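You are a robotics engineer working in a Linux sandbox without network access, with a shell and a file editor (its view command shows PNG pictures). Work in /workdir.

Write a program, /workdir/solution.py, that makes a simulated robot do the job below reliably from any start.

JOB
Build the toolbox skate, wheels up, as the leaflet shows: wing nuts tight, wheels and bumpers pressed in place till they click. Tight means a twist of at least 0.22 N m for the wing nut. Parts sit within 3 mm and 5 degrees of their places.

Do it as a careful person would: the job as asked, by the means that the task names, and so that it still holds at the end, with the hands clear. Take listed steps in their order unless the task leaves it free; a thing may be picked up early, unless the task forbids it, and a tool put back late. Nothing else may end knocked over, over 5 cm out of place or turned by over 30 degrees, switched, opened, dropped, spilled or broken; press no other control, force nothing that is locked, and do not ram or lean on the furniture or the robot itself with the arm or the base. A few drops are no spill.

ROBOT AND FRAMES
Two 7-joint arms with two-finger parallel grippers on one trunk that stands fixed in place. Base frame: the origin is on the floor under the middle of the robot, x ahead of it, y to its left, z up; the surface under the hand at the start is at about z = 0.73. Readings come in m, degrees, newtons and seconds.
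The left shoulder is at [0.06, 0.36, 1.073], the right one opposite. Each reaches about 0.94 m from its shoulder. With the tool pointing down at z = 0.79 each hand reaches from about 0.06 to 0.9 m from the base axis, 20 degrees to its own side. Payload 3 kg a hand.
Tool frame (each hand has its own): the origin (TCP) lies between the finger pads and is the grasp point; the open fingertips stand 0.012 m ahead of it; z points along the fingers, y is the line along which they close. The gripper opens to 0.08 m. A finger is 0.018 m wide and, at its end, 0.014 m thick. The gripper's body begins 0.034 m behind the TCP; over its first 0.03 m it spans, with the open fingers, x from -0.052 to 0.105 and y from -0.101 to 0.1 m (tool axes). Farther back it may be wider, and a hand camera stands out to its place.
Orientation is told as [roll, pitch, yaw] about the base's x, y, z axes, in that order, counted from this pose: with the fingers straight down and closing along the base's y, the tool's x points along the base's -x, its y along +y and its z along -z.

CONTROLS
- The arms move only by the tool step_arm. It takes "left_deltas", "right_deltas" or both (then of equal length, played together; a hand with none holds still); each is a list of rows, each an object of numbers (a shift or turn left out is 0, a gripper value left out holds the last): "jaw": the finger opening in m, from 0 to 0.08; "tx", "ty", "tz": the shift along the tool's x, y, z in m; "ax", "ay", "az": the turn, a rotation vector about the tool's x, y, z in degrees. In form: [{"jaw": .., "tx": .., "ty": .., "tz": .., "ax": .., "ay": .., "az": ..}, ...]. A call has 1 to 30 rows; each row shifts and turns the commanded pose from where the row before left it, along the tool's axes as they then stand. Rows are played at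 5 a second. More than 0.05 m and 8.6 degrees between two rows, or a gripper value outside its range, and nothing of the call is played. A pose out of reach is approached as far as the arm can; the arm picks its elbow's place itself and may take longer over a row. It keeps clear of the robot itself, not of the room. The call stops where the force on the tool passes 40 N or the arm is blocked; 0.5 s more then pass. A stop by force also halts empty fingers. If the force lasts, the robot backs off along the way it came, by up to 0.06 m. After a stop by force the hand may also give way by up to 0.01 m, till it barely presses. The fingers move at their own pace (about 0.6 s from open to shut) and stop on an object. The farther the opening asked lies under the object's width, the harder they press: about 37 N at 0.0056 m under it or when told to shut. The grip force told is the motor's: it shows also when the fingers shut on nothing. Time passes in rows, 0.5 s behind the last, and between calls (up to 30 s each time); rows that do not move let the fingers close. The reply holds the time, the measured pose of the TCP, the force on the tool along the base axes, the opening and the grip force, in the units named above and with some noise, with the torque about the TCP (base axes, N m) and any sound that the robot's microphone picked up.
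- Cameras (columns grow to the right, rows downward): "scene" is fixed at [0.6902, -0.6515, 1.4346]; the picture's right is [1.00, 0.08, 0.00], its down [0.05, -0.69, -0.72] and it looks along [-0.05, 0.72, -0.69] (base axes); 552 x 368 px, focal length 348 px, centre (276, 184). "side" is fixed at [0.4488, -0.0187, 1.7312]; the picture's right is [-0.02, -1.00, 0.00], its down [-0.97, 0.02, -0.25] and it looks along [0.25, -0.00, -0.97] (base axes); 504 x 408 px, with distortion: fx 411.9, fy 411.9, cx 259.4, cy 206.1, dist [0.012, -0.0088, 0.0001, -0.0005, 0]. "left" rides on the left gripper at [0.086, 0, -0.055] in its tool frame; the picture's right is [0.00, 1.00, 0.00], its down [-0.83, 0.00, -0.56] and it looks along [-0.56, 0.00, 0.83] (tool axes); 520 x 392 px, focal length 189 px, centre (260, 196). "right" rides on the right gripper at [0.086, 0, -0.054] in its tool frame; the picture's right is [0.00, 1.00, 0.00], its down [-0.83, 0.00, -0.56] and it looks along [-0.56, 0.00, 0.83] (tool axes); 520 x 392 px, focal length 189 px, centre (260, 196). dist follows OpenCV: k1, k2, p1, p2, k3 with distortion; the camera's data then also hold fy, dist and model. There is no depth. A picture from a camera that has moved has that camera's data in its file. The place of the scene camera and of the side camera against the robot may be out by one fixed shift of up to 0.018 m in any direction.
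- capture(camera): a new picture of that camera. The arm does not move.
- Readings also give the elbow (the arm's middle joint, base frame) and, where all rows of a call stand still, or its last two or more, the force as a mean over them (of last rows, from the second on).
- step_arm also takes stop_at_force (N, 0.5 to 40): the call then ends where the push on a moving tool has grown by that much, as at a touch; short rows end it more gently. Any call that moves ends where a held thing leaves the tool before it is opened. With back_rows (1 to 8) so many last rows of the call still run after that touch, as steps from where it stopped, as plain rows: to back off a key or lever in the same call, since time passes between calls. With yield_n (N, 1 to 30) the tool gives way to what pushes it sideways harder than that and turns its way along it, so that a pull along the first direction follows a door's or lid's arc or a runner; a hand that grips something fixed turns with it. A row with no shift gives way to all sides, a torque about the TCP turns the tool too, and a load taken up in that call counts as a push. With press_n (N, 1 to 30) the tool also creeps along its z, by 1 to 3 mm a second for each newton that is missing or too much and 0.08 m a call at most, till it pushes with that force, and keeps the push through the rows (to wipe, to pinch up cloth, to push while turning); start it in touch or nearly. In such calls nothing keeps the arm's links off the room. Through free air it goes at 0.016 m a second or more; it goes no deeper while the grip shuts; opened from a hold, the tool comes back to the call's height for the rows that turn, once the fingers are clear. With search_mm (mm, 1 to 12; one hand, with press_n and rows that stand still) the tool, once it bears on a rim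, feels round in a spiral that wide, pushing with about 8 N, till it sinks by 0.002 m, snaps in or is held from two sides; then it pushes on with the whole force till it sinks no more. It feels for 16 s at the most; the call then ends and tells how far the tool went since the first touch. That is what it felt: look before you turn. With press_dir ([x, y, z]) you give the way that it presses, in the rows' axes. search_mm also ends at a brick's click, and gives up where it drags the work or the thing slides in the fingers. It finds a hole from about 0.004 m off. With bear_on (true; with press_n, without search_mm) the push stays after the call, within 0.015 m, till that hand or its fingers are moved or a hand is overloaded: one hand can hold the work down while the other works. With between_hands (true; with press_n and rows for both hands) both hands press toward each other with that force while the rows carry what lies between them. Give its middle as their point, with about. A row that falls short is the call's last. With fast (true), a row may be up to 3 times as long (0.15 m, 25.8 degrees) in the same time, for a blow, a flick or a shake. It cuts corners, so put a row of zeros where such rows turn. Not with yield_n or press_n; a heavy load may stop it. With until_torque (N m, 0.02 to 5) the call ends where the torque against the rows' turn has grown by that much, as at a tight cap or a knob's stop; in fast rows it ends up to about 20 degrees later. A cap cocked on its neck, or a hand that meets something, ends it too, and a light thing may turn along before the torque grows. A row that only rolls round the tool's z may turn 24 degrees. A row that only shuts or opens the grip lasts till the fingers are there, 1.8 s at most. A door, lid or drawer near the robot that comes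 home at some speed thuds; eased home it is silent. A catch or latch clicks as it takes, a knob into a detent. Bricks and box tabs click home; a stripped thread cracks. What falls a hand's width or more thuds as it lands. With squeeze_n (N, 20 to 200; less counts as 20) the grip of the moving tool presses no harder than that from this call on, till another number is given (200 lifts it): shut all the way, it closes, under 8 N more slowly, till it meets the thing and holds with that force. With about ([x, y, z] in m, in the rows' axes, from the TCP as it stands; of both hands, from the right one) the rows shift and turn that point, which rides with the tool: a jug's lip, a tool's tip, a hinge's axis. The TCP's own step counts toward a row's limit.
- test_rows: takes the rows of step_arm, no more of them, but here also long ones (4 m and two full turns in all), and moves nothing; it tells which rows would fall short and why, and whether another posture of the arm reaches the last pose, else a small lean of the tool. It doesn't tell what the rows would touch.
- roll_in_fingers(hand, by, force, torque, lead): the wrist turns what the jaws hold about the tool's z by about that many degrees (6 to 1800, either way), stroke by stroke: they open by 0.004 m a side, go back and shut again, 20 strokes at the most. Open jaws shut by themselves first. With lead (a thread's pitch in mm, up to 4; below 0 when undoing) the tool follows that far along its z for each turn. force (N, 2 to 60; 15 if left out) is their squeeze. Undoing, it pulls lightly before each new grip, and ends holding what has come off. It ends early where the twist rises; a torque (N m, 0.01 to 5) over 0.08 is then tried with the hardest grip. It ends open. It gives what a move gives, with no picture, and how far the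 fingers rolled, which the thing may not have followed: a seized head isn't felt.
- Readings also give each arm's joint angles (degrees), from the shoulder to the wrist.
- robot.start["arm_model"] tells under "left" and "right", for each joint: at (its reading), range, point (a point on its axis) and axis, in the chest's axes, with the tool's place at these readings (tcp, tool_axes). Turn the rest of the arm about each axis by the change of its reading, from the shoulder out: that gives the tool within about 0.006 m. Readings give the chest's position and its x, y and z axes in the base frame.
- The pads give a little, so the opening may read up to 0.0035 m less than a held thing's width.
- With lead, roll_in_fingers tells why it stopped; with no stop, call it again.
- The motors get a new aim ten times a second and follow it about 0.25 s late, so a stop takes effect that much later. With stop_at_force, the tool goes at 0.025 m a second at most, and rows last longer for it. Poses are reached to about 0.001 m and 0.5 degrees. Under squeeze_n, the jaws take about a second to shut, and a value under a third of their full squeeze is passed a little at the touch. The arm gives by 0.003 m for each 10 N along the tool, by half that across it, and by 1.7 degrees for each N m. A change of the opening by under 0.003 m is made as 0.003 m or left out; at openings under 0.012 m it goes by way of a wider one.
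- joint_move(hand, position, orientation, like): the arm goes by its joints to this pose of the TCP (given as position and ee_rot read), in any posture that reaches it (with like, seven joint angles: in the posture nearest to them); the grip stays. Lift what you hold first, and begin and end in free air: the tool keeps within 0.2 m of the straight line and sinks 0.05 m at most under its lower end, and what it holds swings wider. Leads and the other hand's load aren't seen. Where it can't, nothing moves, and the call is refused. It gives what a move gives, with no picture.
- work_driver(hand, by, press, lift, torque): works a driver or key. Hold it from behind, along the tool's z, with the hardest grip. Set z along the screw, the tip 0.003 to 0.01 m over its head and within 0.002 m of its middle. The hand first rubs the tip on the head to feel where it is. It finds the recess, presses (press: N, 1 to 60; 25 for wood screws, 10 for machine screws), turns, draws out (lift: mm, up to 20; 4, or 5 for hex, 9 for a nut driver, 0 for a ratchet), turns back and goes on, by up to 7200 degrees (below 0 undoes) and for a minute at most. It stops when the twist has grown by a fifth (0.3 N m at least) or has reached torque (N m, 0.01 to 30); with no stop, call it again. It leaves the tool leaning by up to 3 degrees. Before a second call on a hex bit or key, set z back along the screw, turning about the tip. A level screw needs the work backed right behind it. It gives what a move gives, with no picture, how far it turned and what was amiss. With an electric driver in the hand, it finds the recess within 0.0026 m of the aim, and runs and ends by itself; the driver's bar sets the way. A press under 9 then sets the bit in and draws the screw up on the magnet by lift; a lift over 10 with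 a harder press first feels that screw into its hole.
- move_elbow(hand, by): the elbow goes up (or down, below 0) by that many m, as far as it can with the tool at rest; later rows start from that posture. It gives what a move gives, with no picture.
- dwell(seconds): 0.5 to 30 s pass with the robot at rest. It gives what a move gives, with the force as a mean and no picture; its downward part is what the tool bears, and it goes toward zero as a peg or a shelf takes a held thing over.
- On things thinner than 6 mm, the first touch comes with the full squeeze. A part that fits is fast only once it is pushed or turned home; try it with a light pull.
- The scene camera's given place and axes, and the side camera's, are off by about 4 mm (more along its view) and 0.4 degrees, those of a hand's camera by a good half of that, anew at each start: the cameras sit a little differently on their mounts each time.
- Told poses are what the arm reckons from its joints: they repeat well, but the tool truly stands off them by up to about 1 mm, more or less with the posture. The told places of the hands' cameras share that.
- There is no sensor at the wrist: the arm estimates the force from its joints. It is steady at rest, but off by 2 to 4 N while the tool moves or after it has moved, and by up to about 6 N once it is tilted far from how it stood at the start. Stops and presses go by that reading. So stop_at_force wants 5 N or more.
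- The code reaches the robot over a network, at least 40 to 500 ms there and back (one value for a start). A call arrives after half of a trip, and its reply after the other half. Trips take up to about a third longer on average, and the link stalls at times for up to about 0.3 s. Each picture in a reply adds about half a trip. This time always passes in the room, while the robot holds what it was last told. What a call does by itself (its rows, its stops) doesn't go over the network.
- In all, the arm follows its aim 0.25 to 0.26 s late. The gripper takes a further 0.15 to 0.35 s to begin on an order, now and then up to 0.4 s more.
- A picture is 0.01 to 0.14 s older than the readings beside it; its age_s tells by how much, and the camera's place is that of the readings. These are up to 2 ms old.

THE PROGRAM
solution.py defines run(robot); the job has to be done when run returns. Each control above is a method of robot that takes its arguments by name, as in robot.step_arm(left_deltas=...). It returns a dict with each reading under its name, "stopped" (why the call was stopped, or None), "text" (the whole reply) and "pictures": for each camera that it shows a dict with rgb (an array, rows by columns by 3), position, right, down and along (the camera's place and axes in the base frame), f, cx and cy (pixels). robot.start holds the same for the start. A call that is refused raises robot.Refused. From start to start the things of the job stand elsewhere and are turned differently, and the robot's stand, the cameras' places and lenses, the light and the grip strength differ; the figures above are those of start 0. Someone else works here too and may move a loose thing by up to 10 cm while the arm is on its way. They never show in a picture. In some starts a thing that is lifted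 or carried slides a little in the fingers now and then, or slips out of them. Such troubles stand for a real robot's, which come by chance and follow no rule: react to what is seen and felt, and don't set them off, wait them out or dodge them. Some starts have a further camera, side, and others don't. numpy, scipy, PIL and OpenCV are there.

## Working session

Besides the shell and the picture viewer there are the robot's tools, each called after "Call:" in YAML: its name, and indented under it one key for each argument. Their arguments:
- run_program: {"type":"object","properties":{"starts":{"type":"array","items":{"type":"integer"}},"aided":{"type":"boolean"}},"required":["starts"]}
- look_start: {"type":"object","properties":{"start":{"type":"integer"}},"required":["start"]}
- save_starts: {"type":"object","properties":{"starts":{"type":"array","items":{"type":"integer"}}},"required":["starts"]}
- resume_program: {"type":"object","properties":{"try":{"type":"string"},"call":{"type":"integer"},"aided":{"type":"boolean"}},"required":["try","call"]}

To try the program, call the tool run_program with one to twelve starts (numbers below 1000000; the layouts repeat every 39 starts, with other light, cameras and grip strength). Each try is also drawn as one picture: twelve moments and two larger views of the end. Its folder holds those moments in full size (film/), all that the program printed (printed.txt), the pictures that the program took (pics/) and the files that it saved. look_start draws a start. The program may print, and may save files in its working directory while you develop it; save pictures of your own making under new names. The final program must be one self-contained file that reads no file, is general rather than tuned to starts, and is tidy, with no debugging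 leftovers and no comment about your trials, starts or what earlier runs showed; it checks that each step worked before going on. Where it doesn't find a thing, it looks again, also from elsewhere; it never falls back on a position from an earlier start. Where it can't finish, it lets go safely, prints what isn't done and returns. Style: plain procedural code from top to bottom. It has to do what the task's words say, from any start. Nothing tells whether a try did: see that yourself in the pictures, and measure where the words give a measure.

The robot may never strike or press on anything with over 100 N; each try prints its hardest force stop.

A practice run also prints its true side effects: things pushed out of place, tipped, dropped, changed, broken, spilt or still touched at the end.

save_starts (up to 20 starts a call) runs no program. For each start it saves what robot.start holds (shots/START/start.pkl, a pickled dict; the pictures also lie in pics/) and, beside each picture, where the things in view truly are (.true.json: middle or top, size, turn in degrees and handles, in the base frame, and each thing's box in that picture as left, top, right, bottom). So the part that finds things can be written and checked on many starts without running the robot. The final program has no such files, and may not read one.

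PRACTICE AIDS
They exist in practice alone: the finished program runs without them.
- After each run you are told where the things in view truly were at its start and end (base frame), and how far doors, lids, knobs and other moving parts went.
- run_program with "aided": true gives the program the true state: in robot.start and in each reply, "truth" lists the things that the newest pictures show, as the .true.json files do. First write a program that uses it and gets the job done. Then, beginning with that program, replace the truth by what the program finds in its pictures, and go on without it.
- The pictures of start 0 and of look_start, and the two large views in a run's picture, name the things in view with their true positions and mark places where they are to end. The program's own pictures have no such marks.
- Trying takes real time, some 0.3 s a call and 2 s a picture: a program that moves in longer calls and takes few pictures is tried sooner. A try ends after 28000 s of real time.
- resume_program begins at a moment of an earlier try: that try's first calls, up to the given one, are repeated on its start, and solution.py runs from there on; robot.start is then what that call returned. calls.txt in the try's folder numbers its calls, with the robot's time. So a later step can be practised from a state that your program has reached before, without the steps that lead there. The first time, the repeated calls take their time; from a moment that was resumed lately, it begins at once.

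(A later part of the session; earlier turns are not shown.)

```bash
cd /workdir; cat src/e_move.py src/f_plan.py
```

```text
# ---------------------------------------------------------------- moving

def tool(hand):
    return frame(state["reply"][hand + "_position"], *state["reply"][hand + "_ee_rot"]) @ DOWN


def opening_of(hand):
    return state["reply"][hand + "_gripper_width"]


def command(name, **arguments):
    """Gives the robot an order that moves it; tells why that was stopped, if it was."""
    try:
        state["reply"] = getattr(state["robot"], name)(**arguments)
    except state["robot"].Refused as refusal:
        raise Failed(f"refused: {refusal}") from None
    state["heard"] += str(state["reply"].get("heard") or "")
    return state["reply"]["stopped"]


def play(hand, rows, **options):
    for first in range(0, len(rows), 30):
        stopped = command("step_arm", **{hand + "_deltas": rows[first:first + 30]}, **options)
        if stopped:
            return stopped
    return None


def rows_along(poses):
    rows = []
    for here, there in zip(poses, poses[1:]):
        step = inv(here) @ there
        values = np.r_[step[:3, 3], Rotation.from_matrix(step[:3, :3]).as_rotvec(degrees=True)]
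        rows.append(dict(zip(("tx", "ty", "tz", "ax", "ay", "az"), map(float, values))))
    return rows


def straight(start, goal, step=0.04):
    """Poses from start to goal, both included."""
    turn = Rotation.from_matrix(start[:3, :3].T @ goal[:3, :3]).as_rotvec()
    n = int(np.ceil(max(distance(start, goal) / step, angle(start, goal) / 8, 1)))
    return [shifted(start @ twist(np.r_[0, 0, 0, turn * i / n]), (goal - start)[:3, 3] * i / n) for i in range(n + 1)]


def move(hand, goal, step=0.04, **options):
    return play(hand, rows_along(straight(tool(hand), goal, step)), **options)


def settle(hand, goal, within):
    """Brings the tool to a near pose in free air. Small corrections are made short, as the joints stick and slip."""
    for _ in range(3):
        off = (goal - tool(hand))[:3, 3]
        if norm(off * (1, 1, 0.5)) < within and angle(tool(hand), goal) < 0.8:
            break
        if move(hand, shifted(goal, -unit(off) * 0.3 * norm(off) * (norm(off) < 2 * MM)), 0.02):
            raise Failed("the arm was stopped")
    if distance(tool(hand), goal) > 3 * MM or angle(tool(hand), goal) > 2:
        raise Failed("the arm fell short")


def set_jaws(hand, opening, **options):
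    play(hand, [{"jaw": float(np.clip(opening, 0, 0.08))}], **options)


def leaning(z):
    """The smallest turn that takes straight down into the direction z."""
    axis = np.cross((0, 0, -1), z)
    return twist(np.r_[0, 0, 0, unit(axis) * np.arctan2(norm(axis), -z[2])])


def crossing(start, goal, via, extra_turn, step):
    """Poses of a way between two poses over a via point; lean, spin and height change evenly."""
    spins = [inv(leaning(pose[:3, 2])) @ pose @ inv(DOWN) for pose in (start, goal)]
    first, last = (yaw_of(spin) for spin in spins)
    turn = (last - first + 180) % 360 - 180
    turn -= extra_turn * np.sign(turn)
    corners = np.array([start[:2, 3], via, goal[:2, 3]])
    marks = np.cumsum(np.r_[0, norm(np.diff(corners, axis=0), axis=1) + 1e-9])
    lean = np.degrees(np.arccos(np.clip(start[:3, 2] @ goal[:3, 2], -1, 1)))
    n = int(np.ceil(max(marks[-1] / step, abs(goal - start)[2, 3] / 0.025, np.hypot(turn, 1.1 * lean) / 7.5, 1)))
    poses = []
    for s in np.linspace(0, 1, n + 1):
        between = start + s * (goal - start)
        x, y = (np.interp(s * marks[-1], marks, values) for values in corners.T)
        poses.append(shifted(leaning(unit(between[:3, 2])) @ frame(yaw=first + s * turn) @ DOWN, (x, y, between[2, 3])))
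    return np.array(poses)


def via_points(hand, start, goal, room, laden):
    """Points to pass over, the best first. A laden hand keeps to the bare table, where a fall does no harm."""
    a, b = start[:2, 3], goal[:2, 3]
    inward = unit(state["shoulder"][hand][:2] - (a + b) / 2)
    points = (a + b) / 2 + np.outer((0, 0.06, -0.07, 0.14), inward)
    if not laden:
        return points
    ticks = np.arange(-0.28, 0.281, 0.04)
    grid = (a + b) / 2 + box(ticks, ticks, [0])[:, :2]
    harm = 1 + smooth(np.clip(room["heights"] - TABLE, 0, 0.03) / (3 * MM) + np.float32(20) * ~state["table"], 14)
    costs = 0
    for end in (a, b):
        cells = cell_of(end + (grid - end) * np.linspace(0.02, 0.98, 25)[:, None, None])
        costs = costs + harm[cells[..., 0], cells[..., 1]].mean(0) * norm(grid - end, axis=1)
    return np.vstack([grid[np.argsort(costs)[:12:2]], points])


def over_things(poses, boxes, tops, gap):
    """The poses, raised where the hand needs it to pass over things, with gentle slopes."""
    points = np.vstack([box(*(np.linspace(a, b, 2 + int((b - a) / 0.016)) for a, b in sides)) for sides in boxes])
    needed = np.array([pose[2, 3] + gap - height_over(tops, apply(pose, points)).min() for pose in poses])
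    apart = abs(np.arange(len(poses)) - np.arange(len(poses))[:, None])
    heights = np.maximum(needed - 0.02 * np.maximum(apart - 1, 0), poses[:, 2, 3] - 0.025 * apart).max(1)
    return shifted(poses, np.outer(heights - poses[:, 2, 3], (0, 0, 1)))


def plan_way(hand, start, goal, boxes, room, laden):
    """A free way from pose to pose: up, across and down. Parts are carried low and slowly."""
    spin_low, spin_high = state["spin range"][hand]
    tops = dict(heights=cv2.dilate(room["heights"], disc(4)))
    vias = via_points(hand, start, goal, room, laden)
    for gap in (0.011 if laden else 0.016, 0.04, 0.08, 0.13):
        for via in vias:
            for extra_turn in (0, 360):
                poses = crossing(start, goal, via, extra_turn, 0.02 if laden else 0.04)
                if laden:
                    poses[1:-1, 2, 3] = min(start[2, 3], goal[2, 3])
                poses = over_things(poses, boxes, tops, gap)
                stretch, roll, bend, spin, _ = posture(hand, poses)
                limit = max(FULL_STRETCH, stretch[0], stretch[-1]) + 1 * MM
                if (abs(np.diff(spin)).max() > 60 or stretch.max() > limit or stretch.min() < 0.235
                        or spin[1:].min() < spin_low or spin[1:].max() > spin_high
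                        or bend[1:].min() < 10 or abs(roll[1:]).max() > 130):
                    continue
                if all(clearance(hand, pose[None], boxes, room)[0] > 4 * MM for pose in poses):
                    return straight(start, poses[0], 0.02), list(poses), straight(poses[-1], goal, 0.02)
    raise Failed("no free way")


def parked(hand):
    return distance(tool(hand), state["rest"][hand]) < 0.05


def travel(hand, goal, opening=None):
    """Takes the hand, and what it holds, to a pose in free air. The other hand makes room first."""
    if goal is not state["rest"][hand]:
        park(HANDS[hand == "left"])
    held = state["held"] if state["held"] and state["held"]["hand"] == hand else None
    boxes = hand_boxes(max(opening_of(hand), opening or 0), held)
    rows = []
    for leg in plan_way(hand, tool(hand), goal, boxes, make_room(things_about()), held is not None):
        if distance(leg[0], leg[-1]) > 0.1 * MM or len(leg) > 2 or angle(leg[0], leg[-1]) > 0.1:
            rows += rows_along(leg) + [{}]
    if opening is not None:
        rows += [{}] * max(5 - len(rows), 0)
        rows[min(2, len(rows) - 5)]["jaw"] = float(opening)
    stopped = play(hand, rows)
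    if stopped:
        raise Failed(stopped)
    if goal is not state["rest"][hand] and abs(elbow_swing(hand)) > 25:
        note("elbow", elbow_swing(hand), state["reply"][hand + "_joint angles"])
        command("move_elbow", hand=hand, by=0.3)
        note("elbow", elbow_swing(hand), state["reply"][hand + "_joint angles"], (tool(hand) - goal)[:3, 3] / MM)
    if distance(tool(hand), goal) > 0.03 or angle(tool(hand), goal) > 8:
        raise Failed("the arm fell short")


def elbow_swing(hand):
    """How far the elbow has swung aside from its highest place (degrees)."""
    shoulder = state["shoulder"][hand]
    line = unit(posture(hand, tool(hand)[None])[4][0, 1] - shoulder)
    across, elbow = unit(np.cross((0, 0, 1), line)), state["reply"][hand + "_elbow"] - shoulder
    return np.degrees(np.arctan2(elbow @ across, elbow @ np.cross(line, across)))


def wound_up(hand, limit):
    """Whether the shoulder's joints have turned against each other, as they do over many moves."""
    return abs(state["reply"][hand + "_joint angles"][2]) > limit


def park(hand):
    """Takes an empty hand out of the way and unwinds its arm there."""
    rest = state["rest"][hand]
    if not parked(hand):
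        try:
            travel(hand, rest)
        except Failed:
            move(hand, raised(tool(hand), max(TABLE + 0.16 - tool(hand)[2, 3], 0)))
    if wound_up(hand, 25) or not parked(hand):
        note("unwind", state["reply"][hand + "_joint angles"])
        command("joint_move", hand=hand, position=rest[:3, 3].tolist(), orientation=[0, 0, float(yaw_of(rest @ DOWN))],
                like=[-40, 0, 0, 140, 0, 46, -30])
        note("unwound", state["reply"][hand + "_joint angles"])
    if not parked(hand):
        raise Failed(f"the {hand} arm is in the way")


def look(hand):
    picture = state["robot"].capture(camera=hand)["pictures"][hand]
    view = make_view(picture, hand, opening_of(hand))
    if hand in state["table colour"]:
        add_colours(view)
    return view


# ---------------------------------------------------------------- looking round

def lookouts(hand):
    """Tool poses that show the deck and this hand's side of the table from four sides."""
    side = 1 if hand == "left" else -1
    spots = [(-0.07, 0.20, 0.23, 18, 0), (0.12, 0.2, 0.19, -14, -10), (-0.03, 0.16, 0.17, 0, -85),
             (-0.12, 0.08, 0.20, 0, -185)]
    centre = np.r_[state["deck"][:2, 3], TABLE]
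    poses = []
    for x, y, z, pitch, yaw in spots:
        pose = frame(centre + (x, side * y, z), pitch=pitch, yaw=side * yaw) @ DOWN
        inward = unit((state["shoulder"][hand] - pose[:3, 3]) * (1, 1, 0))
        steps = np.array([shifted(pose, inward * 0.02 * i) for i in range(10)])
        poses.append(steps[np.argmin(strain(hand, steps) + np.arange(10) * 0.01)])
    return poses


def look_from(hand, poses):
    views = []
    for pose in poses:
        try:
            travel(hand, pose, 0.08)
        except Failed:
            continue
        views.append(look(hand))
    return views


def views_of(point, height, count):
    """Pictures of a point on the table from several sides, by the hand that is best placed for it."""
    hand = min(HANDS, key=lambda hand: norm(state["shoulder"][hand] - point) + 0.12 * parked(hand))
    inward = unit((state["shoulder"][hand] - point) * (1, 1, 0))
    room, boxes = make_room(things_about()), hand_boxes(0.08)
    sights = []
    for yaw in range(0, 360, 20):
        poses = np.array([frame(np.r_[point[:2], TABLE + height + rise] + pull * inward) @ leaning((0, 0, -1) - lean * inward)
                          @ frame(yaw=yaw) @ DOWN
                          for pull, lean in ((0, 0), (0.03, 0), (0.04, 0.25), (0.08, 0.25), (0.13, 0.4)) for rise in (0, 0.04)])
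        seen = (inv(poses @ state["mount"][hand]) @ np.r_[point, 1])[:, :3]
        poses = poses[(abs(seen[:, 0]) < 0.9 * seen[:, 2]) & (abs(seen[:, 1] / seen[:, 2] - 0.25) < 0.55) & (strain(hand, poses) < 4)]
        sights += list(poses[clearance(hand, poses, boxes, room) > 0.02][:1]) if len(poses) else []
    if not sights:
        return []
    eyes = unit((np.array(sights) @ state["mount"][hand])[:, :3, 3] - point)
    chosen = max(combinations(range(len(sights)), min(count, len(sights))),
                 key=lambda some: min(0.6, *(norm(eyes[i] - eyes[j]) for i, j in combinations(some, 2)), 1)
                 - sum(angle(sights[i], tool(hand)) for i in some) / 5000)
    poses = np.array(sights)[list(chosen)]
    spins = posture(hand, poses)[3]
    return look_from(hand, poses[np.argsort(spins * np.sign(spins.mean() - state["reply"][hand + "_joint angles"][6]))])


def search(kind, around=None):
    """Looks for the missing parts of a kind: round a point, or else all over the table."""
    if around is not None:
        views = views_of(around, 0.15, 2)
    else:
        views = [view for hand in sorted(HANDS, key=parked) for view in look_from(hand, lookouts(hand))]
    views = unexplained(kind, views)
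    spots = colour_spots(kind, views, 12, around) if views else []
    found = [(*fit_resting(kind, views, spot), spot) for spot in spots]
    for score, pose, spot in sorted(found, key=lambda item: -item[0])[:3 if around is not None else 8]:
        if missing(kind) <= 0:
            break
        note("spot", kind, spot, score)
        if score < 0.68 or over_deck(spot):
            near = unexplained(kind, views_of(spot, 0.085, 3))
            if len(near) < 2:
                continue
            resting_score, resting_pose = fit_resting(kind, near, spot)
            score, pose = fit_tumbled(kind, near, spot)
            note("tumbled", resting_score, score, middle_of(kind, pose) * 1000, tilt_of(pose))
            if resting_score > score - 0.04:
                score, pose = resting_score, resting_pose
        if score > SURE:
            add_part(kind, score, pose)


def over_deck(point, margin=0.02):
    return (abs(apply(inv(state["deck"]), point)[:2]) < np.add((0.075, 0.17), margin)).all()


def begin(robot):
    start, model = robot.start, robot.start["arm_model"]
    state.clear()
    state.update({
        "robot": robot, "reply": start, "heard": "", "held": None, "lost at": None, "loose": [], "calibrated": set(),
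        "deck": None, "tray": None, "leaflet": None, "table colour": {}, "failures": [],
        "clutter": np.zeros(GRID.shape[:2], bool), "table": np.ones(GRID.shape[:2], bool),
        "mounted": {kind: [] for kind in KINDS}, "mount error": {hand: np.eye(4) for hand in HANDS},
        "shoulder": {hand: np.add(model[hand]["point"][0], start["chest position"]) for hand in HANDS},
        "spin range": {hand: model[hand]["range"][6] for hand in HANDS},
        "spin sense": {hand: np.sign(model[hand]["axis"][6][2]) for hand in HANDS},
        "rest": {hand: frame((0.42, side * 0.66, 0.98), yaw=side * 10) @ DOWN for hand, side in zip(HANDS, (1, -1))},
    })
    state["mount"] = {hand: inv(tool(hand)) @ told_camera(start["pictures"][hand]) for hand in HANDS}
    return [make_view(start["pictures"][hand], hand, opening_of(hand)) for hand in HANDS]


def survey(first_views):
    """Finds the deck, corrects both cameras on it, and finds everything else. Tells whether there is a deck."""
    state["deck"] = find_deck(first_views)
    for hand in HANDS:
        if state["deck"] is None:
            side = 1 if hand == "left" else -1
            first_views += look_from(hand, [frame((0.5, side * y, 1.02), pitch=10) @ DOWN for y in (0.3, 0.05)])
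            state["deck"] = find_deck(first_views)
    if state["deck"] is None:
        return False
    views = []
    for hand in HANDS[::-1]:
        own = [view for view in first_views if view["hand"] == hand] + look_from(hand, lookouts(hand))
        calibrate(own)
        learn_table_colour(own)
        views += own
    for view in views:
        add_colours(view)
    map_table(views)
    state["tray"] = find_tray(views)
    state["leaflet"] = find_leaflet(views)
    for kind in ("fork", "wheel", "bumper", "wing nut"):
        list_parts(kind, views)
    map_clutter()
    return True


# ---------------------------------------------------------------- choosing grips

def grip(centre, width, tilt=0, closing=0, back=0, mounts=False, base=np.eye(4)):
    """The tool's pose on a part: closing along its y, or turned from there, and tilted about that line."""
    pose = base @ frame(np.array(centre) * MM, pitch=tilt, yaw=closing) @ DOWN @ frame((0, 0, -back * MM))
    return dict(pose=pose, held=pose, width=width * MM, span=width * MM, mounts=mounts, slant=0.35)


def tip_depth(tilt):
    """How far under the TCP the tilted fingers end (mm)."""
    return 12 * np.cos(np.radians(tilt)) + 9 * abs(np.sin(np.radians(tilt)))


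def low_grip(width, tilt, closing=0, mounts=False, base=np.eye(4)):
    """A grip with the fingertips just over the part's foot."""
    return grip((0, 0, tip_depth(tilt) + 2.5), width, tilt, closing, 0, mounts, base)


def leaning_grip(tilt, closing, lean):
    """A grip on a fork's cheeks from one side, for more reach; the fork rights itself as the jaws shut."""
    straight_on = grip((0, 0, 20), 36, tilt, closing, mounts=True)
    pose = frame((0, 0, 24.5 * MM), roll=lean) @ frame(pitch=tilt, yaw=closing) @ DOWN
    return dict(straight_on, pose=pose, span=42 * MM)


TILTS = (0, 8, -8, 16, -16, 24, -24, 32, -32, 40, -40, 48, -48)
GRIPS = {
    # By the cheeks, and by the tail of a fork that lies on its side.
    "fork": [grip((0, 0, 20), 36, tilt, closing, 4, abs(tilt) < 35) for closing in (0, 180) for tilt in TILTS]
    + [leaning_grip(tilt, closing, lean) for closing in (0, 180) for tilt in (0, 16, -16) for lean in (15, -15)]
    + [dict(grip((0, 0, 0), 3.5, 0, closing, base=frame((-0.042, 0.013 * side, 1.75 * MM), roll=-90 * side)),
            span=8 * MM, slant=0.6) for side in (1, -1) for closing in (0, 180)],
    # By the hub, by the wing tips, askew so that the jaws turn it, and by the wing tips of a nut on its side.
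    "wing nut": [low_grip(17, tilt, 0, tilt == 0) for tilt in TILTS] + [low_grip(35, tilt, 90) for tilt in TILTS]
    + [dict(low_grip(17, tilt), pose=low_grip(17, tilt, closing)["pose"], span=26 * MM)
       for tilt in TILTS[:1] + TILTS[5:] for closing in (15, -15, 30, -30, 45, -45)]
    + [dict(grip((0, tip_depth(90 - tilt) - 6.8, 16.5 if tilt < 80 else 12), 29, k * tilt, k * 90), span=35 * MM)
       for tilt in (40, 48, 56, 70, 90) for k in (1, -1)],
    # By the sides over the axle, and across the tread.
    "wheel": [grip((0, 0, 22.5), 23, closing=90, mounts=True, base=frame(pitch=90))]
    + [grip((0, 0, 0), 50, tilt, 0, 3, abs(tilt) > 75) for tilt in TILTS + (53, -53, 58, -58, 68, -68, 80, -80, 90)],
    # From its top, from its side, and from its foot.
    "bumper": [low_grip(34, tilt, 0, abs(tilt) < 35) for tilt in TILTS + (56, -56)] + [grip((0, 0, 7), 34, 90)]
    + [low_grip(34, tilt, base=frame((0, 0, 14 * MM), roll=180)) for tilt in (0, 32, -32, 40, -40, 48, -48)],
}

# How to let go of a part: (cost, pose at that moment, pose it falls into, turns about the vertical).
# A cost of 20 or more means that it has to be turned over further.
RELEASES = {
    "fork": [(0, resting("fork"), resting("fork"), range(0, 360, 45))]
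    + [(2, resting("fork", roll=55 * k, height=7), resting("fork"), range(0, 360, 90)) for k in (1, -1)],
    "wing nut": [(0, resting("wing nut"), resting("wing nut"), range(0, 180, 45)),
                 (2, resting("wing nut", roll=18), resting("wing nut"), range(0, 360, 60)),
                 (20, resting("wing nut", roll=90), resting("wing nut", roll=90), range(0, 360, 60))],
    "wheel": [(cost, resting("wheel", pitch=pitch), resting("wheel", pitch=pitch), yaws)
              for cost, pitch, yaws in ((0, 90, range(0, 180, 30)), (20, 0, [0]))],
    "bumper": [(cost, resting("bumper", pitch=pitch), resting("bumper", pitch=pitch), yaws)
               for cost, pitch, yaws in ((0, 0, [0]), (20, 90, range(0, 360, 45)), (40, 180, [0]))],
}


def backed(pose, by):
    """The tool's pose on its way in: higher, with the pads staying in their planes."""
    return shifted(pose, unit((0, 0, 1) - pose[:3, 1] * pose[2, 1]) * by)


def squared(kind, pose):
    """The same part with its frame chosen, and small errors removed, so that the jaws can close level."""
    if kind == "wheel" and pose[2, 2] < 0:
        pose = pose @ frame(roll=180)
    tilt, heading = tilt_of(pose), np.degrees(np.arctan2(pose[1, 2], pose[0, 2]))
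    if kind == "wing nut" and 65 < tilt < 115:
        return frame(pose[:3, 3], roll=90, yaw=heading + 90)
    if kind in ("fork", "wing nut"):
        return frame(pose[:3, 3], yaw=yaw_of(pose)) if tilt < 4 else pose
    tilt = next((level for level in (0, 90, 180) if abs(tilt - level) < 5), tilt)
    return frame(pose[:3, 3], pitch=tilt, yaw=heading if tilt % 180 else 0)


def grip_options(hand, kind, pose, room, among=None, purpose="take"):
    """For each grip with which the hand can take, put or mount a part at this pose: (cost, tool pose, jaw opening)."""
    threading = purpose == "mount" and kind == "wing nut"
    turned = pose @ (SPINS if threading else SYMMETRIES[kind])
    spin_now = state["reply"][hand + "_joint angles"][6]
    options = {}
    for number, choice in enumerate(GRIPS[kind]):
        if (among is not None and number not in among) or (purpose == "mount" and not choice["mounts"]):
            continue
        poses = turned @ choice["pose" if purpose == "take" else "held"]
        poses = poses[(poses[:, 2, 2] < -0.5) & (abs(poses[:, 2, 1]) < choice["slant"])]
        if not len(poses):
            continue
        spin = posture(hand, poses)[3]
        costs = (strain(hand, poses) + (180 - tilt_of(poses)) / (20 if purpose == "mount" else 30)
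                 + 8 * np.minimum(abs(poses[:, 2, 1]), 0.35) + abs(spin - spin_now) / 400)
        if threading:
            middle = spin - 90 * state["spin sense"][hand]
            costs += strain(hand, poses @ frame(yaw=180)) + ((middle - np.mean(state["spin range"][hand])) / 40) ** 2
        for i in np.argsort(costs):
            if costs[i] >= options.get(number, (np.inf,))[0]:
                break
            for spare, extra in ((12 * MM, 0), (7 * MM, 0.7)):
                opening = choice["span" if purpose == "take" else "width"] + spare
                way_in = [backed(poses[i], back) for back in ((0, 0.015, 0.03) if abs(poses[i, 2, 1]) > 0.05 else (0,))]
                gap = clearance(hand, np.array(way_in), hand_boxes(opening), room).min()
                cost = costs[i] + extra + max(5 * MM - gap, 0) / (2.5 * MM)
                if gap > 0.5 * MM and cost < options.get(number, (np.inf,))[0]:
                    options[number] = (cost, poses[i], opening)
                if gap > 3 * MM or gap < -3 * MM:
                    break
    return options


def free_spots(kind, without):
    """Places on the bare table, the roomiest and handiest first."""
    taken = make_room(things_about(without))["heights"] > TABLE + 1 * MM
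    free = cv2.distanceTransform((state["table"] & ~taken).astype(np.uint8), cv2.DIST_L2, 5) * CELL
    handy = norm((GRID - (state["deck"][0, 3] - 0.16, state["deck"][1, 3] / 2)) * (1, 0.6), axis=2)
    merit = (1 + np.minimum(free, 0.11) - 0.25 * handy) * (free > (0.07 if kind == "fork" else 0.05))
    return peaks(merit, 14, 55, 0.5)


def plan_set_down(part, hand, takes, mounts):
    """Where to set a part down with one of the grips in takes, so that it is best taken again."""
    kind = part["kind"]
    room = make_room(things_about(part))
    spots = free_spots(kind, part)
    best = None
    for rank, release, rest, yaws in RELEASES[kind]:
        for order, (x, y) in enumerate(spots):
            if best and best["cost"] < rank + 0.25 * order + 3:
                break
            for yaw in yaws:
                place = frame((x, y, 0), yaw=yaw)
                puts = grip_options(hand, kind, place @ release, room, takes, "put")
                if not puts:
                    continue
                number = min(puts, key=lambda n: puts[n][0] + takes[n][0])
                cost = rank + 0.25 * order + puts[number][0] + takes[number][0]
                if best and cost > best["cost"]:
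                    continue
                cost += onward_cost(kind, place @ rest, room, mounts) if rank < 20 else upending_cost(kind, place @ rest, room)
                if not best or cost < best["cost"]:
                    best = dict(cost=cost, part=part, hand=hand, grip=number, take=takes[number], put=puts[number],
                                place=None, release=place @ release, rest=place @ rest)
    return best


def onward_cost(kind, pose, room, mounts):
    """What it costs to take a part from here and mount it."""
    costs = [15]
    for hand in HANDS:
        places = [options for (own, _), options in mounts.items() if own == hand]
        takes = grip_options(hand, kind, pose, room, {number for options in places for number in options})
        costs += [takes[n][0] + options[n][0] for options in places for n in options if n in takes]
    return min(costs)


def upending_cost(kind, pose, room):
    """What it costs to take a part from here with a grip tilted enough to turn it over."""
    steep = [n for n, choice in enumerate(GRIPS[kind]) if 0.55 < abs(choice["pose"][2, 2]) < 0.7]
    return min([15] + [option[0] for hand in HANDS for option in grip_options(hand, kind, pose, room, steep).values()])


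def mount_options(kind):
    room = make_room(things_about())
    return {(hand, place): grip_options(hand, kind, state["deck"] @ PLACES[kind][place], room, purpose="mount")
            for hand in HANDS for place in range(4) if place not in state["mounted"][kind]}


def plan_drag(part):
    """How to slide a part that no grip reaches into the open, with the shut fingers pressed on it."""
    kind = part["kind"]
    touches = box((-60, -48), (-9, 0, 9), [3.5]) * MM if kind == "fork" and tilt_of(part["pose"]) < 30 else None
    top = np.r_[middle_of(kind, part["pose"])[:2], apply(part["pose"], SHAPES[kind]["corners"])[:, 2].max()]
    leans = np.array([frame(pitch=tilt, yaw=heading) @ DOWN @ frame((9 * MM * np.sign(tilt), 0, -12 * MM))
                      for heading in range(0, 360, 15) for tilt in range(-48, 49, 8)])
    poses = np.vstack([shifted(leans, touch + (0, 0, 1.5 * MM))
                       for touch in ([top] if touches is None else apply(part["pose"], touches))])
    room, room_without = make_room(things_about()), make_room(things_about(part))
    for hand in sorted(HANDS, key=lambda hand: norm(state["shoulder"][hand] - top)):
        costs = strain(hand, poses) + (180 - tilt_of(poses)) / 30
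        for pose in poses[np.argsort(costs)[:np.isfinite(costs).sum()]]:
            if clearance(hand, pose[None], hand_boxes(0), room)[0] < 1 * MM:
                continue
            boxes = hand_boxes(0, dict(kind=kind, grip=inv(raised(part["pose"], 5 * MM)) @ pose))
            inward = unit((state["shoulder"][hand] - top) * (1, 1, 0))
            for length, aside in ((length, aside) for length in (0.09, 0.06, 0.035) for aside in (0, 25, -25, 50, -50)):
                shift = apply(frame(yaw=aside), inward * length)
                way = np.array(straight(pose, shifted(pose, shift), 0.015)[1:])
                if clearance(hand, way, boxes, room_without).min() > 0:
                    return dict(part=part, hand=hand, grip=None, place=None, cost=0, touch=pose, shift=shift)
    return None


def failures_at(part):
    """The hands and grips that have failed on a part where it now lies."""
    middle = middle_of(part["kind"], part["pose"])
    return [way for kind, at, way in state["failures"] if kind == part["kind"] and norm(at - middle) < 0.025]


def plan_among(parts, mounts):
    """The best errand with one of these parts: straight to a place, or else to a better spot on the table."""
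    direct, indirect = [], []
    for part in parts:
        room, failed = make_room(things_about(part)), failures_at(part)
        for hand in HANDS:
            takes = {n: (cost + 3 * failed.count((hand, n)), *rest) for n, (cost, *rest)
                     in grip_options(hand, part["kind"], squared(part["kind"], part["pose"]), room).items()}
            extra = 2 * len(failed) + 20 * max(0.45 - part["score"], 0) + 0.5 * parked(hand)
            if takes:
                indirect.append((min(option[0] for option in takes.values()) + extra, extra, part, hand, takes))
            for (own, place), puts in mounts.items():
                sole = not mounts[HANDS[hand == "left"], place]
                way = distance(part["pose"], state["deck"] @ PLACES[part["kind"]][place])
                direct += [dict(cost=takes[n][0] + puts[n][0] + extra - 1.5 * sole + 2 * way, part=part, hand=hand, grip=n,
                                take=takes[n], put=puts[n], place=place) for n in puts if own == hand and n in takes]
    best = min(direct, key=lambda plan: plan["cost"], default=None)
    for least, extra, part, hand, takes in sorted(indirect, key=lambda item: item[0])[:3]:
        if not best or best["cost"] > least + 5.5:
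            plan = plan_set_down(part, hand, takes, mounts)
            if plan and (not best or plan["cost"] + extra + 3.5 < best["cost"]):
                best = dict(plan, cost=plan["cost"] + extra + 3.5)
    return best


def plan_next(kind):
    """The next errand for a kind. Parts that fell on the deck come first, as they may be in the way;
    then far parts, while the arms can still reach low over the deck."""
    mounts = mount_options(kind)
    parts = [part for part in state["loose"] if part["kind"] == kind]
    fresh = [part for part in parts if len(failures_at(part)) < 2]
    fallen = [part for part in fresh if over_deck(middle_of(kind, part["pose"]), 0)]
    far = [part for part in fresh if all(norm((part["pose"][:3, 3] - state["shoulder"][hand])[:2]) > 0.8 for hand in HANDS)]
    for some, may_drag in ((fallen, False), (far, kind == "fork"), (parts, True)):
        plan = plan_among(some, mounts)
        for part in some if may_drag else []:
            plan = plan or plan_drag(part)
        if plan:
            return plan
    return None
```

```bash
cd /workdir; cat src/g_handle.py src/h_run.py; cat w/logger.py w/tail.py w/sub.py
```

```text
# ---------------------------------------------------------------- taking and setting down

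def note(*words):
    pass


def nearby(point, without=None, within=0.25):
    """The parts near a point, which may hide what lies behind them."""
    return [(kind, pose) for kind, pose in known_parts(without) if norm(middle_of(kind, pose) - point) < within]


def in_front(view, kind, pose, without=None):
    """A copy of the view without the parts that stand between the camera and this one."""
    eye, middle = camera(view)[:3, 3], middle_of(kind, pose)
    return hiding(view, [(other, at) for other, at in nearby(middle, without)
                         if 0.015 < norm(middle_of(other, at) - middle)
                         and norm(middle_of(other, at) - eye) < norm(middle - eye)])


def refind(part, view):
    """Fits a loose part afresh in a near view. Tells whether it is still about where it was."""
    kind, pose = part["kind"], part["pose"]
    view = in_front(view, kind, pose, part)
    level = kind != "wheel" and tilt_of(pose) < 2
    pivot = frame(middle_of(kind, pose))
    turned = [pivot @ frame(yaw=yaw) @ inv(pivot) @ pose for yaw in range(-12, 13, 4)]
    score, pose = best_fit(kind, turned, [view], 8, 1, (4, 4, 0.3, 0.3, 0.3, 6) if level else (4, 4, 0.7, 4, 4, 5), 2)
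    note("refind", kind, score, (middle_of(kind, pose) - middle_of(kind, part["pose"])) / MM, angle(pose, part["pose"]))
    if score > SURE:
        part.update(pose=pose, score=score)
    return score > SURE


def holding(hand, width):
    """Whether the jaws press on a thing of about this width."""
    return (max(width - 7 * MM, 1 * MM) < opening_of(hand) < width + 6.5 * MM
            and state["reply"][hand + "_finger_force"] > 1.5)


def forget(part):
    """Strikes a part off the list; it is then looked for where it last was."""
    state["loose"] = [other for other in state["loose"] if other is not part]
    state["lost at"] = middle_of(part["kind"], part["pose"])


def take(plan):
    """Hovers over the part, looks at it once more, and grips it."""
    hand, part, (_, pose, opening) = plan["hand"], plan["part"], plan["take"]
    kind, choice = part["kind"], GRIPS[part["kind"]][plan["grip"]]
    travel(hand, backed(pose, 0.05), opening)
    if not refind(part, look(hand)):
        forget(part)
        raise Failed(f"the {kind} is not where it was seen")
    room = make_room(things_about(part))
    poses = squared(kind, part["pose"]) @ SYMMETRIES[kind] @ choice["pose"]
    poses = poses[(angle(poses, pose) < 25) & (abs(poses[:, 2, 1]) < choice["slant"] + 0.03)]
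    poses = poses[np.argsort(angle(poses, pose) + 30 * abs(poses[:, 2, 1]))]
    poses = poses[(clearance(hand, poses, hand_boxes(opening), room) > -0.5 * MM)
                  & (posture(hand, poses)[0] < FULL_STRETCH + 1 * MM)]
    if not len(poses):
        raise Failed(f"the grip does not suit the {kind} as it lies")
    pose = poses[0]
    settle(hand, backed(pose, 0.05), 2.5 * MM)
    rows = rows_along(straight(tool(hand), backed(pose, 0.045), 0.005) + straight(backed(pose, 0.045), pose, 0.005)[1:])
    forget(part)
    if play(hand, rows, stop_at_force=10) and distance(tool(hand), pose) > 2 * MM:
        note("met", (tool(hand) - pose)[:3, 3] / MM, state["reply"][hand + "_force"])
        move(hand, backed(pose, 0.05), 0.02)
        raise Failed(f"the fingers met something over the {kind}")
    settle(hand, pose, 1.3 * MM)
    set_jaws(hand, SOFT_GRIP if kind == "bumper" else 0)
    note("grip", kind, opening_of(hand) / MM, state["reply"][hand + "_finger_force"], (tool(hand) - pose)[:3, 3] / MM)
    if not holding(hand, choice["width"]):
        set_jaws(hand, opening)
        move(hand, backed(pose, 0.05), 0.02)
        raise Failed(f"the jaws missed the {kind}")
    state["lost at"] = None
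    state["held"] = dict(hand=hand, kind=kind, width=choice["width"], opening=opening, number=plan["grip"],
                         grip=choice["held"])


def drag(plan):
    """Presses the shut fingers on a part and slides it along the table."""
    hand, part = plan["hand"], plan["part"]
    before = middle_of(part["kind"], part["pose"])
    travel(hand, raised(plan["touch"], 0.05), 0)
    found = refind(part, look(hand))
    forget(part)
    if not found:
        raise Failed(f"the {part['kind']} is not where it was seen")
    touch = shifted(plan["touch"], np.clip(middle_of(part["kind"], part["pose"]) - before, -3 * MM, 3 * MM) * (1, 1, 0))
    move(hand, raised(touch, 0.01), 0.01, stop_at_force=10)
    note("touch", lower(hand, touch, 9 * MM, 5) / MM)
    rows = rows_along(straight(tool(hand), shifted(tool(hand), plan["shift"]), 5 * MM))
    play(hand, rows, press_n=5, press_dir=(-tool(hand)[2, :3]).tolist())
    note("dragged", state["reply"][hand + "_force"], (tool(hand) - touch)[:3, 3] / MM)
    move(hand, raised(tool(hand), 0.05), 0.02)
    state["lost at"] = before + plan["shift"]


def measure_grip(view):
    """Measures how the held part sits in the fingers, since it may have slid."""
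    held = state["held"]
    kind, at = held["kind"], view["tool"]
    expected = at @ inv(held["grip"])
    if not holding(held["hand"], held["width"]):
        raise Failed(f"the {kind} has left the fingers")
    roll = 12 if kind == "wing nut" else 0.3
    pose = fit(kind, expected, [view], (2, 1, 0.5, 0.3, 0.7, roll), (5, 4, 3, 2, 1.5), at)
    score = support(kind, pose, [view])
    tilted = [at @ frame(pitch=pitch) @ inv(held["grip"]) for pitch in range(-24, 25, 6)]
    slid = [fit(kind, start, [view], (3, 1, 3, 0.3, 6, roll), (5, 4, 3, 2, 1.5), at)
            for start in [pose] + match(kind, tilted, [view], 12, 1, at[:3, ::2][:, :2].T)[:3]]
    other_score, other = max(((support(kind, other, [view]), other) for other in slid), key=lambda item: item[0])
    show = lambda p: np.r_[(inv(at) @ p - inv(at) @ expected)[:3, 3] / MM, Rotation.from_matrix(
        (inv(at) @ p @ inv(expected) @ at)[:3, :3]).as_rotvec(degrees=True)]
    note("in hand", kind, score, show(pose), other_score, show(other))
    if other_score > score + 0.06:
        score, pose = other_score, other
    if score > 0.35:
        held["grip"] = inv(pose) @ at
    return score > 0.35


def aligned(kind, target, near):
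    """The tool pose, nearest to a planned one, that brings the held part to the target."""
    turns = [frame(yaw=yaw) for yaw in np.arange(0, 360, 0.5)]
    if kind == "fork" or (kind == "wing nut" and tilt_of(target) > 5):
        turns = SYMMETRIES[kind]
    elif kind == "wheel":
        turns += [frame(roll=180) @ turn for turn in turns]
    poses = target @ np.array(turns) @ state["held"]["grip"]
    return poses[angle(poses, near).argmin()]


def let_go(hand, opening):
    """Opens the jaws and draws the hand back."""
    state["held"] = None
    rows = rows_along(straight(tool(hand), backed(tool(hand), 0.045), 0.015))
    play(hand, [{"jaw": float(min(opening, 0.08))}] + rows + [{}])


def lower(hand, goal, beyond, force, step=1 * MM):
    """Goes down toward a pose, and a little beyond, till it bears. Tells how far over the pose it then is."""
    move(hand, raised(goal, -beyond), step, stop_at_force=force)
    if state["held"] and not holding(hand, state["held"]["width"]):
        raise Failed("the part has left the fingers")
    return tool(hand)[2, 3] - goal[2, 3]


def set_down(plan):
    hand, kind = plan["hand"], state["held"]["kind"]
    travel(hand, raised(aligned(kind, plan["release"], plan["put"][1]), 0.015))
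    measure_grip(look(hand))
    goal = aligned(kind, plan["release"], plan["put"][1])
    settle(hand, raised(goal, 5 * MM), 2 * MM)
    over = lower(hand, goal, 5 * MM, 5, 0.8 * MM)
    note("set down", kind, over / MM)
    state["loose"].append(dict(kind=kind, pose=plan["rest"], score=1))
    let_go(hand, max(plan["put"][2], opening_of(hand) + 7 * MM))


# ---------------------------------------------------------------- mounting

SOFT_GRIP = 32.3 * MM
THREAD_PITCH = 1.25 * MM
WING_ROOM = 42 * MM
TIGHT = 0.45
ENTRY = {"fork": 13.5 * MM, "wing nut": 10 * MM, "wheel": 12.5 * MM, "bumper": 12.3 * MM}


def deck_seen(view):
    """The deck as it lies against this hand here; the arm's own small errors change with its posture."""
    things = nearby(view["tool"][:3, 3], within=0.4)
    if state["held"]:
        things.append((state["held"]["kind"], view["tool"] @ inv(state["held"]["grip"])))
    view = hiding(view, things)
    deck = fit("deck", state["deck"], [view], (2, 2, 0.4, 0.05, 0.05, 0.2))
    if edge_support(view, "deck", deck)[0] < 0.35:
        deck = best_fit("deck", [state["deck"] @ frame(yaw=yaw) for yaw in range(-6, 7, 2)], [view], 20, 2,
                        (4, 4, 0.4, 0.05, 0.05, 2), 2, False)[1]
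        deck = state["deck"] = deck if edge_support(view, "deck", deck)[0] > 0.5 else state["deck"]
    note("deck", edge_support(view, "deck", deck), (inv(state["deck"]) @ deck)[:3, 3] / MM)
    return deck


def aim(plan):
    """Hovers over the place and sights part and deck. Gives the tool's pose with the part seated."""
    hand, kind = plan["hand"], state["held"]["kind"]
    hover = 0.04 if kind == "wheel" else ENTRY[kind] + 0.012
    goal = aligned(kind, state["deck"] @ PLACES[kind][plan["place"]], plan["put"][1])
    if distance(tool(hand), goal) > hover + 0.01 or angle(tool(hand), goal) > 10:
        travel(hand, raised(goal, hover))
    for _ in range(3):
        settle(hand, raised(goal, hover), 2.5 * MM)
        view = look(hand)
        measure_grip(view)
        before, goal = goal, aligned(kind, deck_seen(view) @ PLACES[kind][plan["place"]], plan["put"][1])
        if clearance(hand, goal[None], hand_boxes(state["held"]["width"]), make_room(things_about()))[0] < -2.5 * MM:
            raise Failed(f"the {kind} has slid too far in the fingers")
        if distance(before, goal) < 4 * MM and angle(before, goal) < 4:
            break
    settle(hand, raised(goal, hover if kind == "wheel" else ENTRY[kind] + 4 * MM), 0.6 * MM)
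    return goal


def feel_in(hand, goal, force=10):
    """Feels round for the hole from where the part bears. Gives the goal as that has shifted it."""
    down = tool(hand)[2, :3] * -1
    play(hand, [{}], press_n=force, search_mm=3, press_dir=[float(value) for value in down])
    note("search", (tool(hand) - goal)[:3, 3] / MM, state["reply"]["text"][-200:])
    return shifted(goal, (tool(hand) - goal)[:3, 3] * (1, 1, 0))


def seat_fork(hand, goal):
    over = lower(hand, goal, 4 * MM, 9, 2 * MM)
    note("fork over", over / MM)
    for _ in range(2):
        if over > 2 * MM:
            goal = feel_in(hand, goal)
            over = tool(hand)[2, 3] - goal[2, 3]
    return over < 2 * MM


def press_home(hand, goal):
    """Pushes a wheel or a bumper over its catch. Tells whether it clicked or sits at its depth."""
    state["heard"] = ""
    for force in (22, 31):
        over = lower(hand, goal, 18 * MM, force, 1.5 * MM)
        note("press", force, over / MM, state["heard"], state["reply"][hand + "_force"])
        if state["heard"]:
            break
    return bool(state["heard"]) or over < 0.5 * MM


def seat_wheel(hand, goal):
    over = lower(hand, goal, 0, 8, 3 * MM)
    note("wheel over", over / MM)
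    if over > 8 * MM:
        return False
    return press_home(hand, goal)


def seat_bumper(hand, goal):
    over = lower(hand, goal, 0, 11, 1.5 * MM)
    note("bumper over", over / MM)
    if over > 7 * MM:
        goal = feel_in(hand, goal, 12)
        if tool(hand)[2, 3] - goal[2, 3] > 7 * MM:
            return False
    set_jaws(hand, 0)
    return press_home(hand, goal)


def turned_about(pose, centre, degrees):
    """The pose turned clockwise, as seen from above, about a vertical line."""
    return frame(centre, yaw=-degrees) @ frame(-centre) @ pose


def start_thread(hand, goal):
    """Sets the nut on its stud and gives it half a turn. If a light pull then finds it caught, gives the
    tool's place on the stud's axis."""
    over = lower(hand, goal, -5 * MM, 6)
    note("nut over", over / MM)
    if over > 9.5 * MM:
        feel_in(hand, goal, 8)
    start = tool(hand)
    stud = (start @ inv(state["held"]["grip"]))[:3, 3]
    half_turn = [turned_about(start, stud, degrees) for degrees in np.linspace(0, 180, 23)]
    stopped = play(hand, rows_along(half_turn), press_n=6)
    low = tool(hand)
    note("nut turned", stopped, (low[2, 3] - goal[2, 3]) / MM, state["reply"][hand + "_force"])
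    move(hand, raised(low, 8 * MM), 2 * MM)
    rise = tool(hand)[2, 3] - low[2, 3]
    note("nut pulled", rise / MM, state["reply"][hand + "_force"])
    if not holding(hand, state["held"]["width"]):
        raise Failed("the wing nut has left the fingers")
    if rise < 2.5 * MM:
        return np.r_[(start + low)[:2, 3] / 2, low[2, 3]]
    play(hand, [{"tz": -0.015}] + [{"az": -22.5}] * 8)
    return None


def twist_felt(hand):
    return state["reply"][hand + "_torque"][2]


def turn_rows(degrees, pace):
    count = int(np.ceil(abs(degrees) / pace))
    return [{"az": float(degrees / count)}] * count


def tighten(hand, centre, seated):
    """Runs a started nut down in half turns, from half a turn on. Tells whether it then resists the twist."""
    last = yaw_of(tool(hand))
    height = min(centre[2] - seated, 8 * MM)
    play(hand, [{"jaw": WING_ROOM}])
    settle(hand, frame(np.r_[centre[:2], seated + height + 0.5 * MM], yaw=last + 180) @ DOWN, 0.6 * MM)
    turned = 180
    for stroke in range(24):
        if turned > 120:
            sink = float(np.clip(height, 0, THREAD_PITCH / 2))
            play(hand, [{"jaw": WING_ROOM}] * (stroke > 0) + turn_rows(-180, 22.5) + [{"tz": sink}, {"jaw": 0}])
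            turned, height = turned - 180, height - sink
            if not holding(hand, state["held"]["width"]):
                return False
        slack = twist_felt(hand)
        stopped = play(hand, turn_rows(180 - turned, 22.5 if height > 2 * MM else 12), until_torque=0.35)
        note("stroke", stroke, height / MM, slack, twist_felt(hand), opening_of(hand) / MM, state["reply"][hand + "_force"], stopped)
        for _ in range(6 if stopped else 0):
            play(hand, turn_rows(9, 4.5) + [{}] * 2)
            note("tight", twist_felt(hand) - slack, yaw_of(tool(hand)))
            if twist_felt(hand) - slack > TIGHT:
                return True
        turned = (last - yaw_of(tool(hand)) + 270) % 360 - 90
    return False


def seat_nut(hand, goal):
    centre = start_thread(hand, goal)
    if centre is None:
        return False
    if not tighten(hand, centre, goal[2, 3]):
        let_go(hand, WING_ROOM)
        state["lost at"] = centre
        raise Failed("the wing nut did not get tight")
    return True


def mount(plan):
    """Brings the held part to its place, seats it, lets go and checks it in a picture."""
    hand, kind = plan["hand"], state["held"]["kind"]
    seat = {"fork": seat_fork, "wing nut": seat_nut, "wheel": seat_wheel, "bumper": seat_bumper}[kind]
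    for _ in range(3):
        goal = aim(plan)
        if seat(hand, goal):
            pose = tool(hand) @ inv(state["held"]["grip"])
            let_go(hand, plan["put"][2])
            state["mounted"][kind].append(plan["place"])
            check_seat(kind, plan["place"], pose, look(hand))
            return
        move(hand, raised(goal, 0.03), 0.01)
    raise Failed(f"the {kind} did not go in")


def check_seat(kind, place, felt, view):
    target = deck_seen(view) @ PLACES[kind][place]
    if kind == "wing nut":
        target = target @ frame(yaw=np.degrees(np.arctan2(felt[1, 0], felt[0, 0])))
    view = in_front(view, kind, target)
    pose = fit(kind, target, [view], (1.5, 1.5, 2, 2, 2, 15 if kind == "wing nut" else 2))
    note("seat", kind, support(kind, pose, [view], False), (pose - target)[:3, 3] / MM, angle(pose, target))


# ---------------------------------------------------------------- the job

def put_aside():
    """Sets the held part down on the table, to take it afresh."""
    held = state["held"]
    plan = plan_set_down(held, held["hand"], {held["number"]: (0, None, None)}, mount_options(held["kind"]))
    if plan is None:
        raise Failed(f"no place to set the {held['kind']} down")
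    set_down(plan)


def run_errand(plan):
    part = plan["part"]
    note("PLAN", part["kind"], plan["hand"], plan["place"], plan["grip"], plan["cost"], middle_of(part["kind"], part["pose"]))
    try:
        if plan["grip"] is None:
            drag(plan)
        else:
            take(plan)
            set_down(plan) if plan["place"] is None else mount(plan)
    except Failed:
        state["failures"].append((part["kind"], middle_of(part["kind"], part["pose"]), (plan["hand"], plan["grip"])))
        raise


def advance(kind):
    """Does the next thing that is needed to get a kind mounted."""
    held = state["held"]
    if held and holding(held["hand"], held["width"]):
        put_aside()
    elif held:
        state["lost at"] = tool(held["hand"])[:3, 3]
        let_go(held["hand"], held["opening"])
    elif state["lost at"] is not None:
        around, state["lost at"] = np.r_[state["lost at"][:2], TABLE + 0.01], None
        search(kind, around)
    else:
        plan = plan_next(kind)
        if plan:
            run_errand(plan)
        else:
            note("LOOK")
            state["loose"] = [part for part in state["loose"] if part["kind"] != kind]
            search(kind)


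def run(robot):
    if not survey(begin(robot)):
        print("Not done: the deck was not found.")
        return
    for kind in KINDS:
        for _ in range(30):
            if len(state["mounted"][kind]) == 4:
                break
            try:
                advance(kind)
            except Failed as trouble:
                note("FAILED", trouble)
        if len(state["mounted"][kind]) < 4:
            break
    for hand in HANDS:
        park(hand)


import pickle as _pk, zlib as _zl
class Logged:
    def __init__(s, robot):
        s.r = robot; s.start = robot.start; s.Refused = robot.Refused; s.n = 0; s.f = open('log.pkl', 'wb')
        s.put('start', {}, robot.start)
    def put(s, name, k, r):
        r = dict(r); r.pop('text', None) if name == 'capture' else None
        r['pictures'] = {c: dict(p, rgb=cv2.imencode('.png', p['rgb'])[1]) for c, p in (r.get('pictures') or {}).items() if c in HANDS}
        _pk.dump((s.n, name, k, r), s.f); s.f.flush()
    def note(s, what):
        _pk.dump((s.n, 'note', _zl.compress(_pk.dumps(what)), {}), s.f); s.f.flush()
    def __getattr__(s, name):
        def f(**k):
            r = getattr(s.r, name)(**k); s.n += 1; s.put(name, k, r); return r
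        return f


def note(*words):
    def f(w):
        if isinstance(w, (float, np.floating)): return '%.2f' % w
        if isinstance(w, (np.ndarray, tuple, list)) and len(w) and isinstance(w[0], (float, np.floating)):
            return '[' + ' '.join(('%.3f' if words[0] in ('PLAN', 'spot') else '%.1f') % x for x in w) + ']'
        return str(w).replace('\n', ' ')[:70]
    print('%d %.0fs' % (state['robot'].n, state['reply']['time_s']), *map(f, words), file=state['robot'].txt, flush=True)
    if words[0] in ('PLAN', 'FAILED', 'LOOK'):
        state['robot'].note({k: v for k, v in state.items() if k not in ('robot', 'reply', 'bare')})
    if words[0] in ('FAILED', 'LOOK'):
        state['robot'].bad += 1
        if state['robot'].bad > MAXBAD: raise SystemExit('too many failures')


MAXBAD = 14
_run = run
def run(robot):
    robot = Logged(robot); robot.txt = open('notes.txt', 'w'); robot.bad = 0
    try: _run(robot)
    except SystemExit as e: print(e)
    print({k: len(v) for k, v in state['mounted'].items()}, 'failures', robot.bad)
def sub(f,a,b,n=1):
    f='/workdir/src/'+f;s=open(f).read();assert s.count(a)>=1,(f,a);assert n!=1 or s.count(a)==1,('many',f,a);open(f,'w').write(s.replace(a,b))
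def fn(f,name,new):
    import re
    f='/workdir/src/'+f;s=open(f).read();i=s.index('def '+name+'(');m=re.search(r'\n\n\n(?=\S)',s[i:]);j=i+m.start() if m else len(s.rstrip('\n'))
    open(f,'w').write(s[:i]+new.strip('\n')+s[j:])
```

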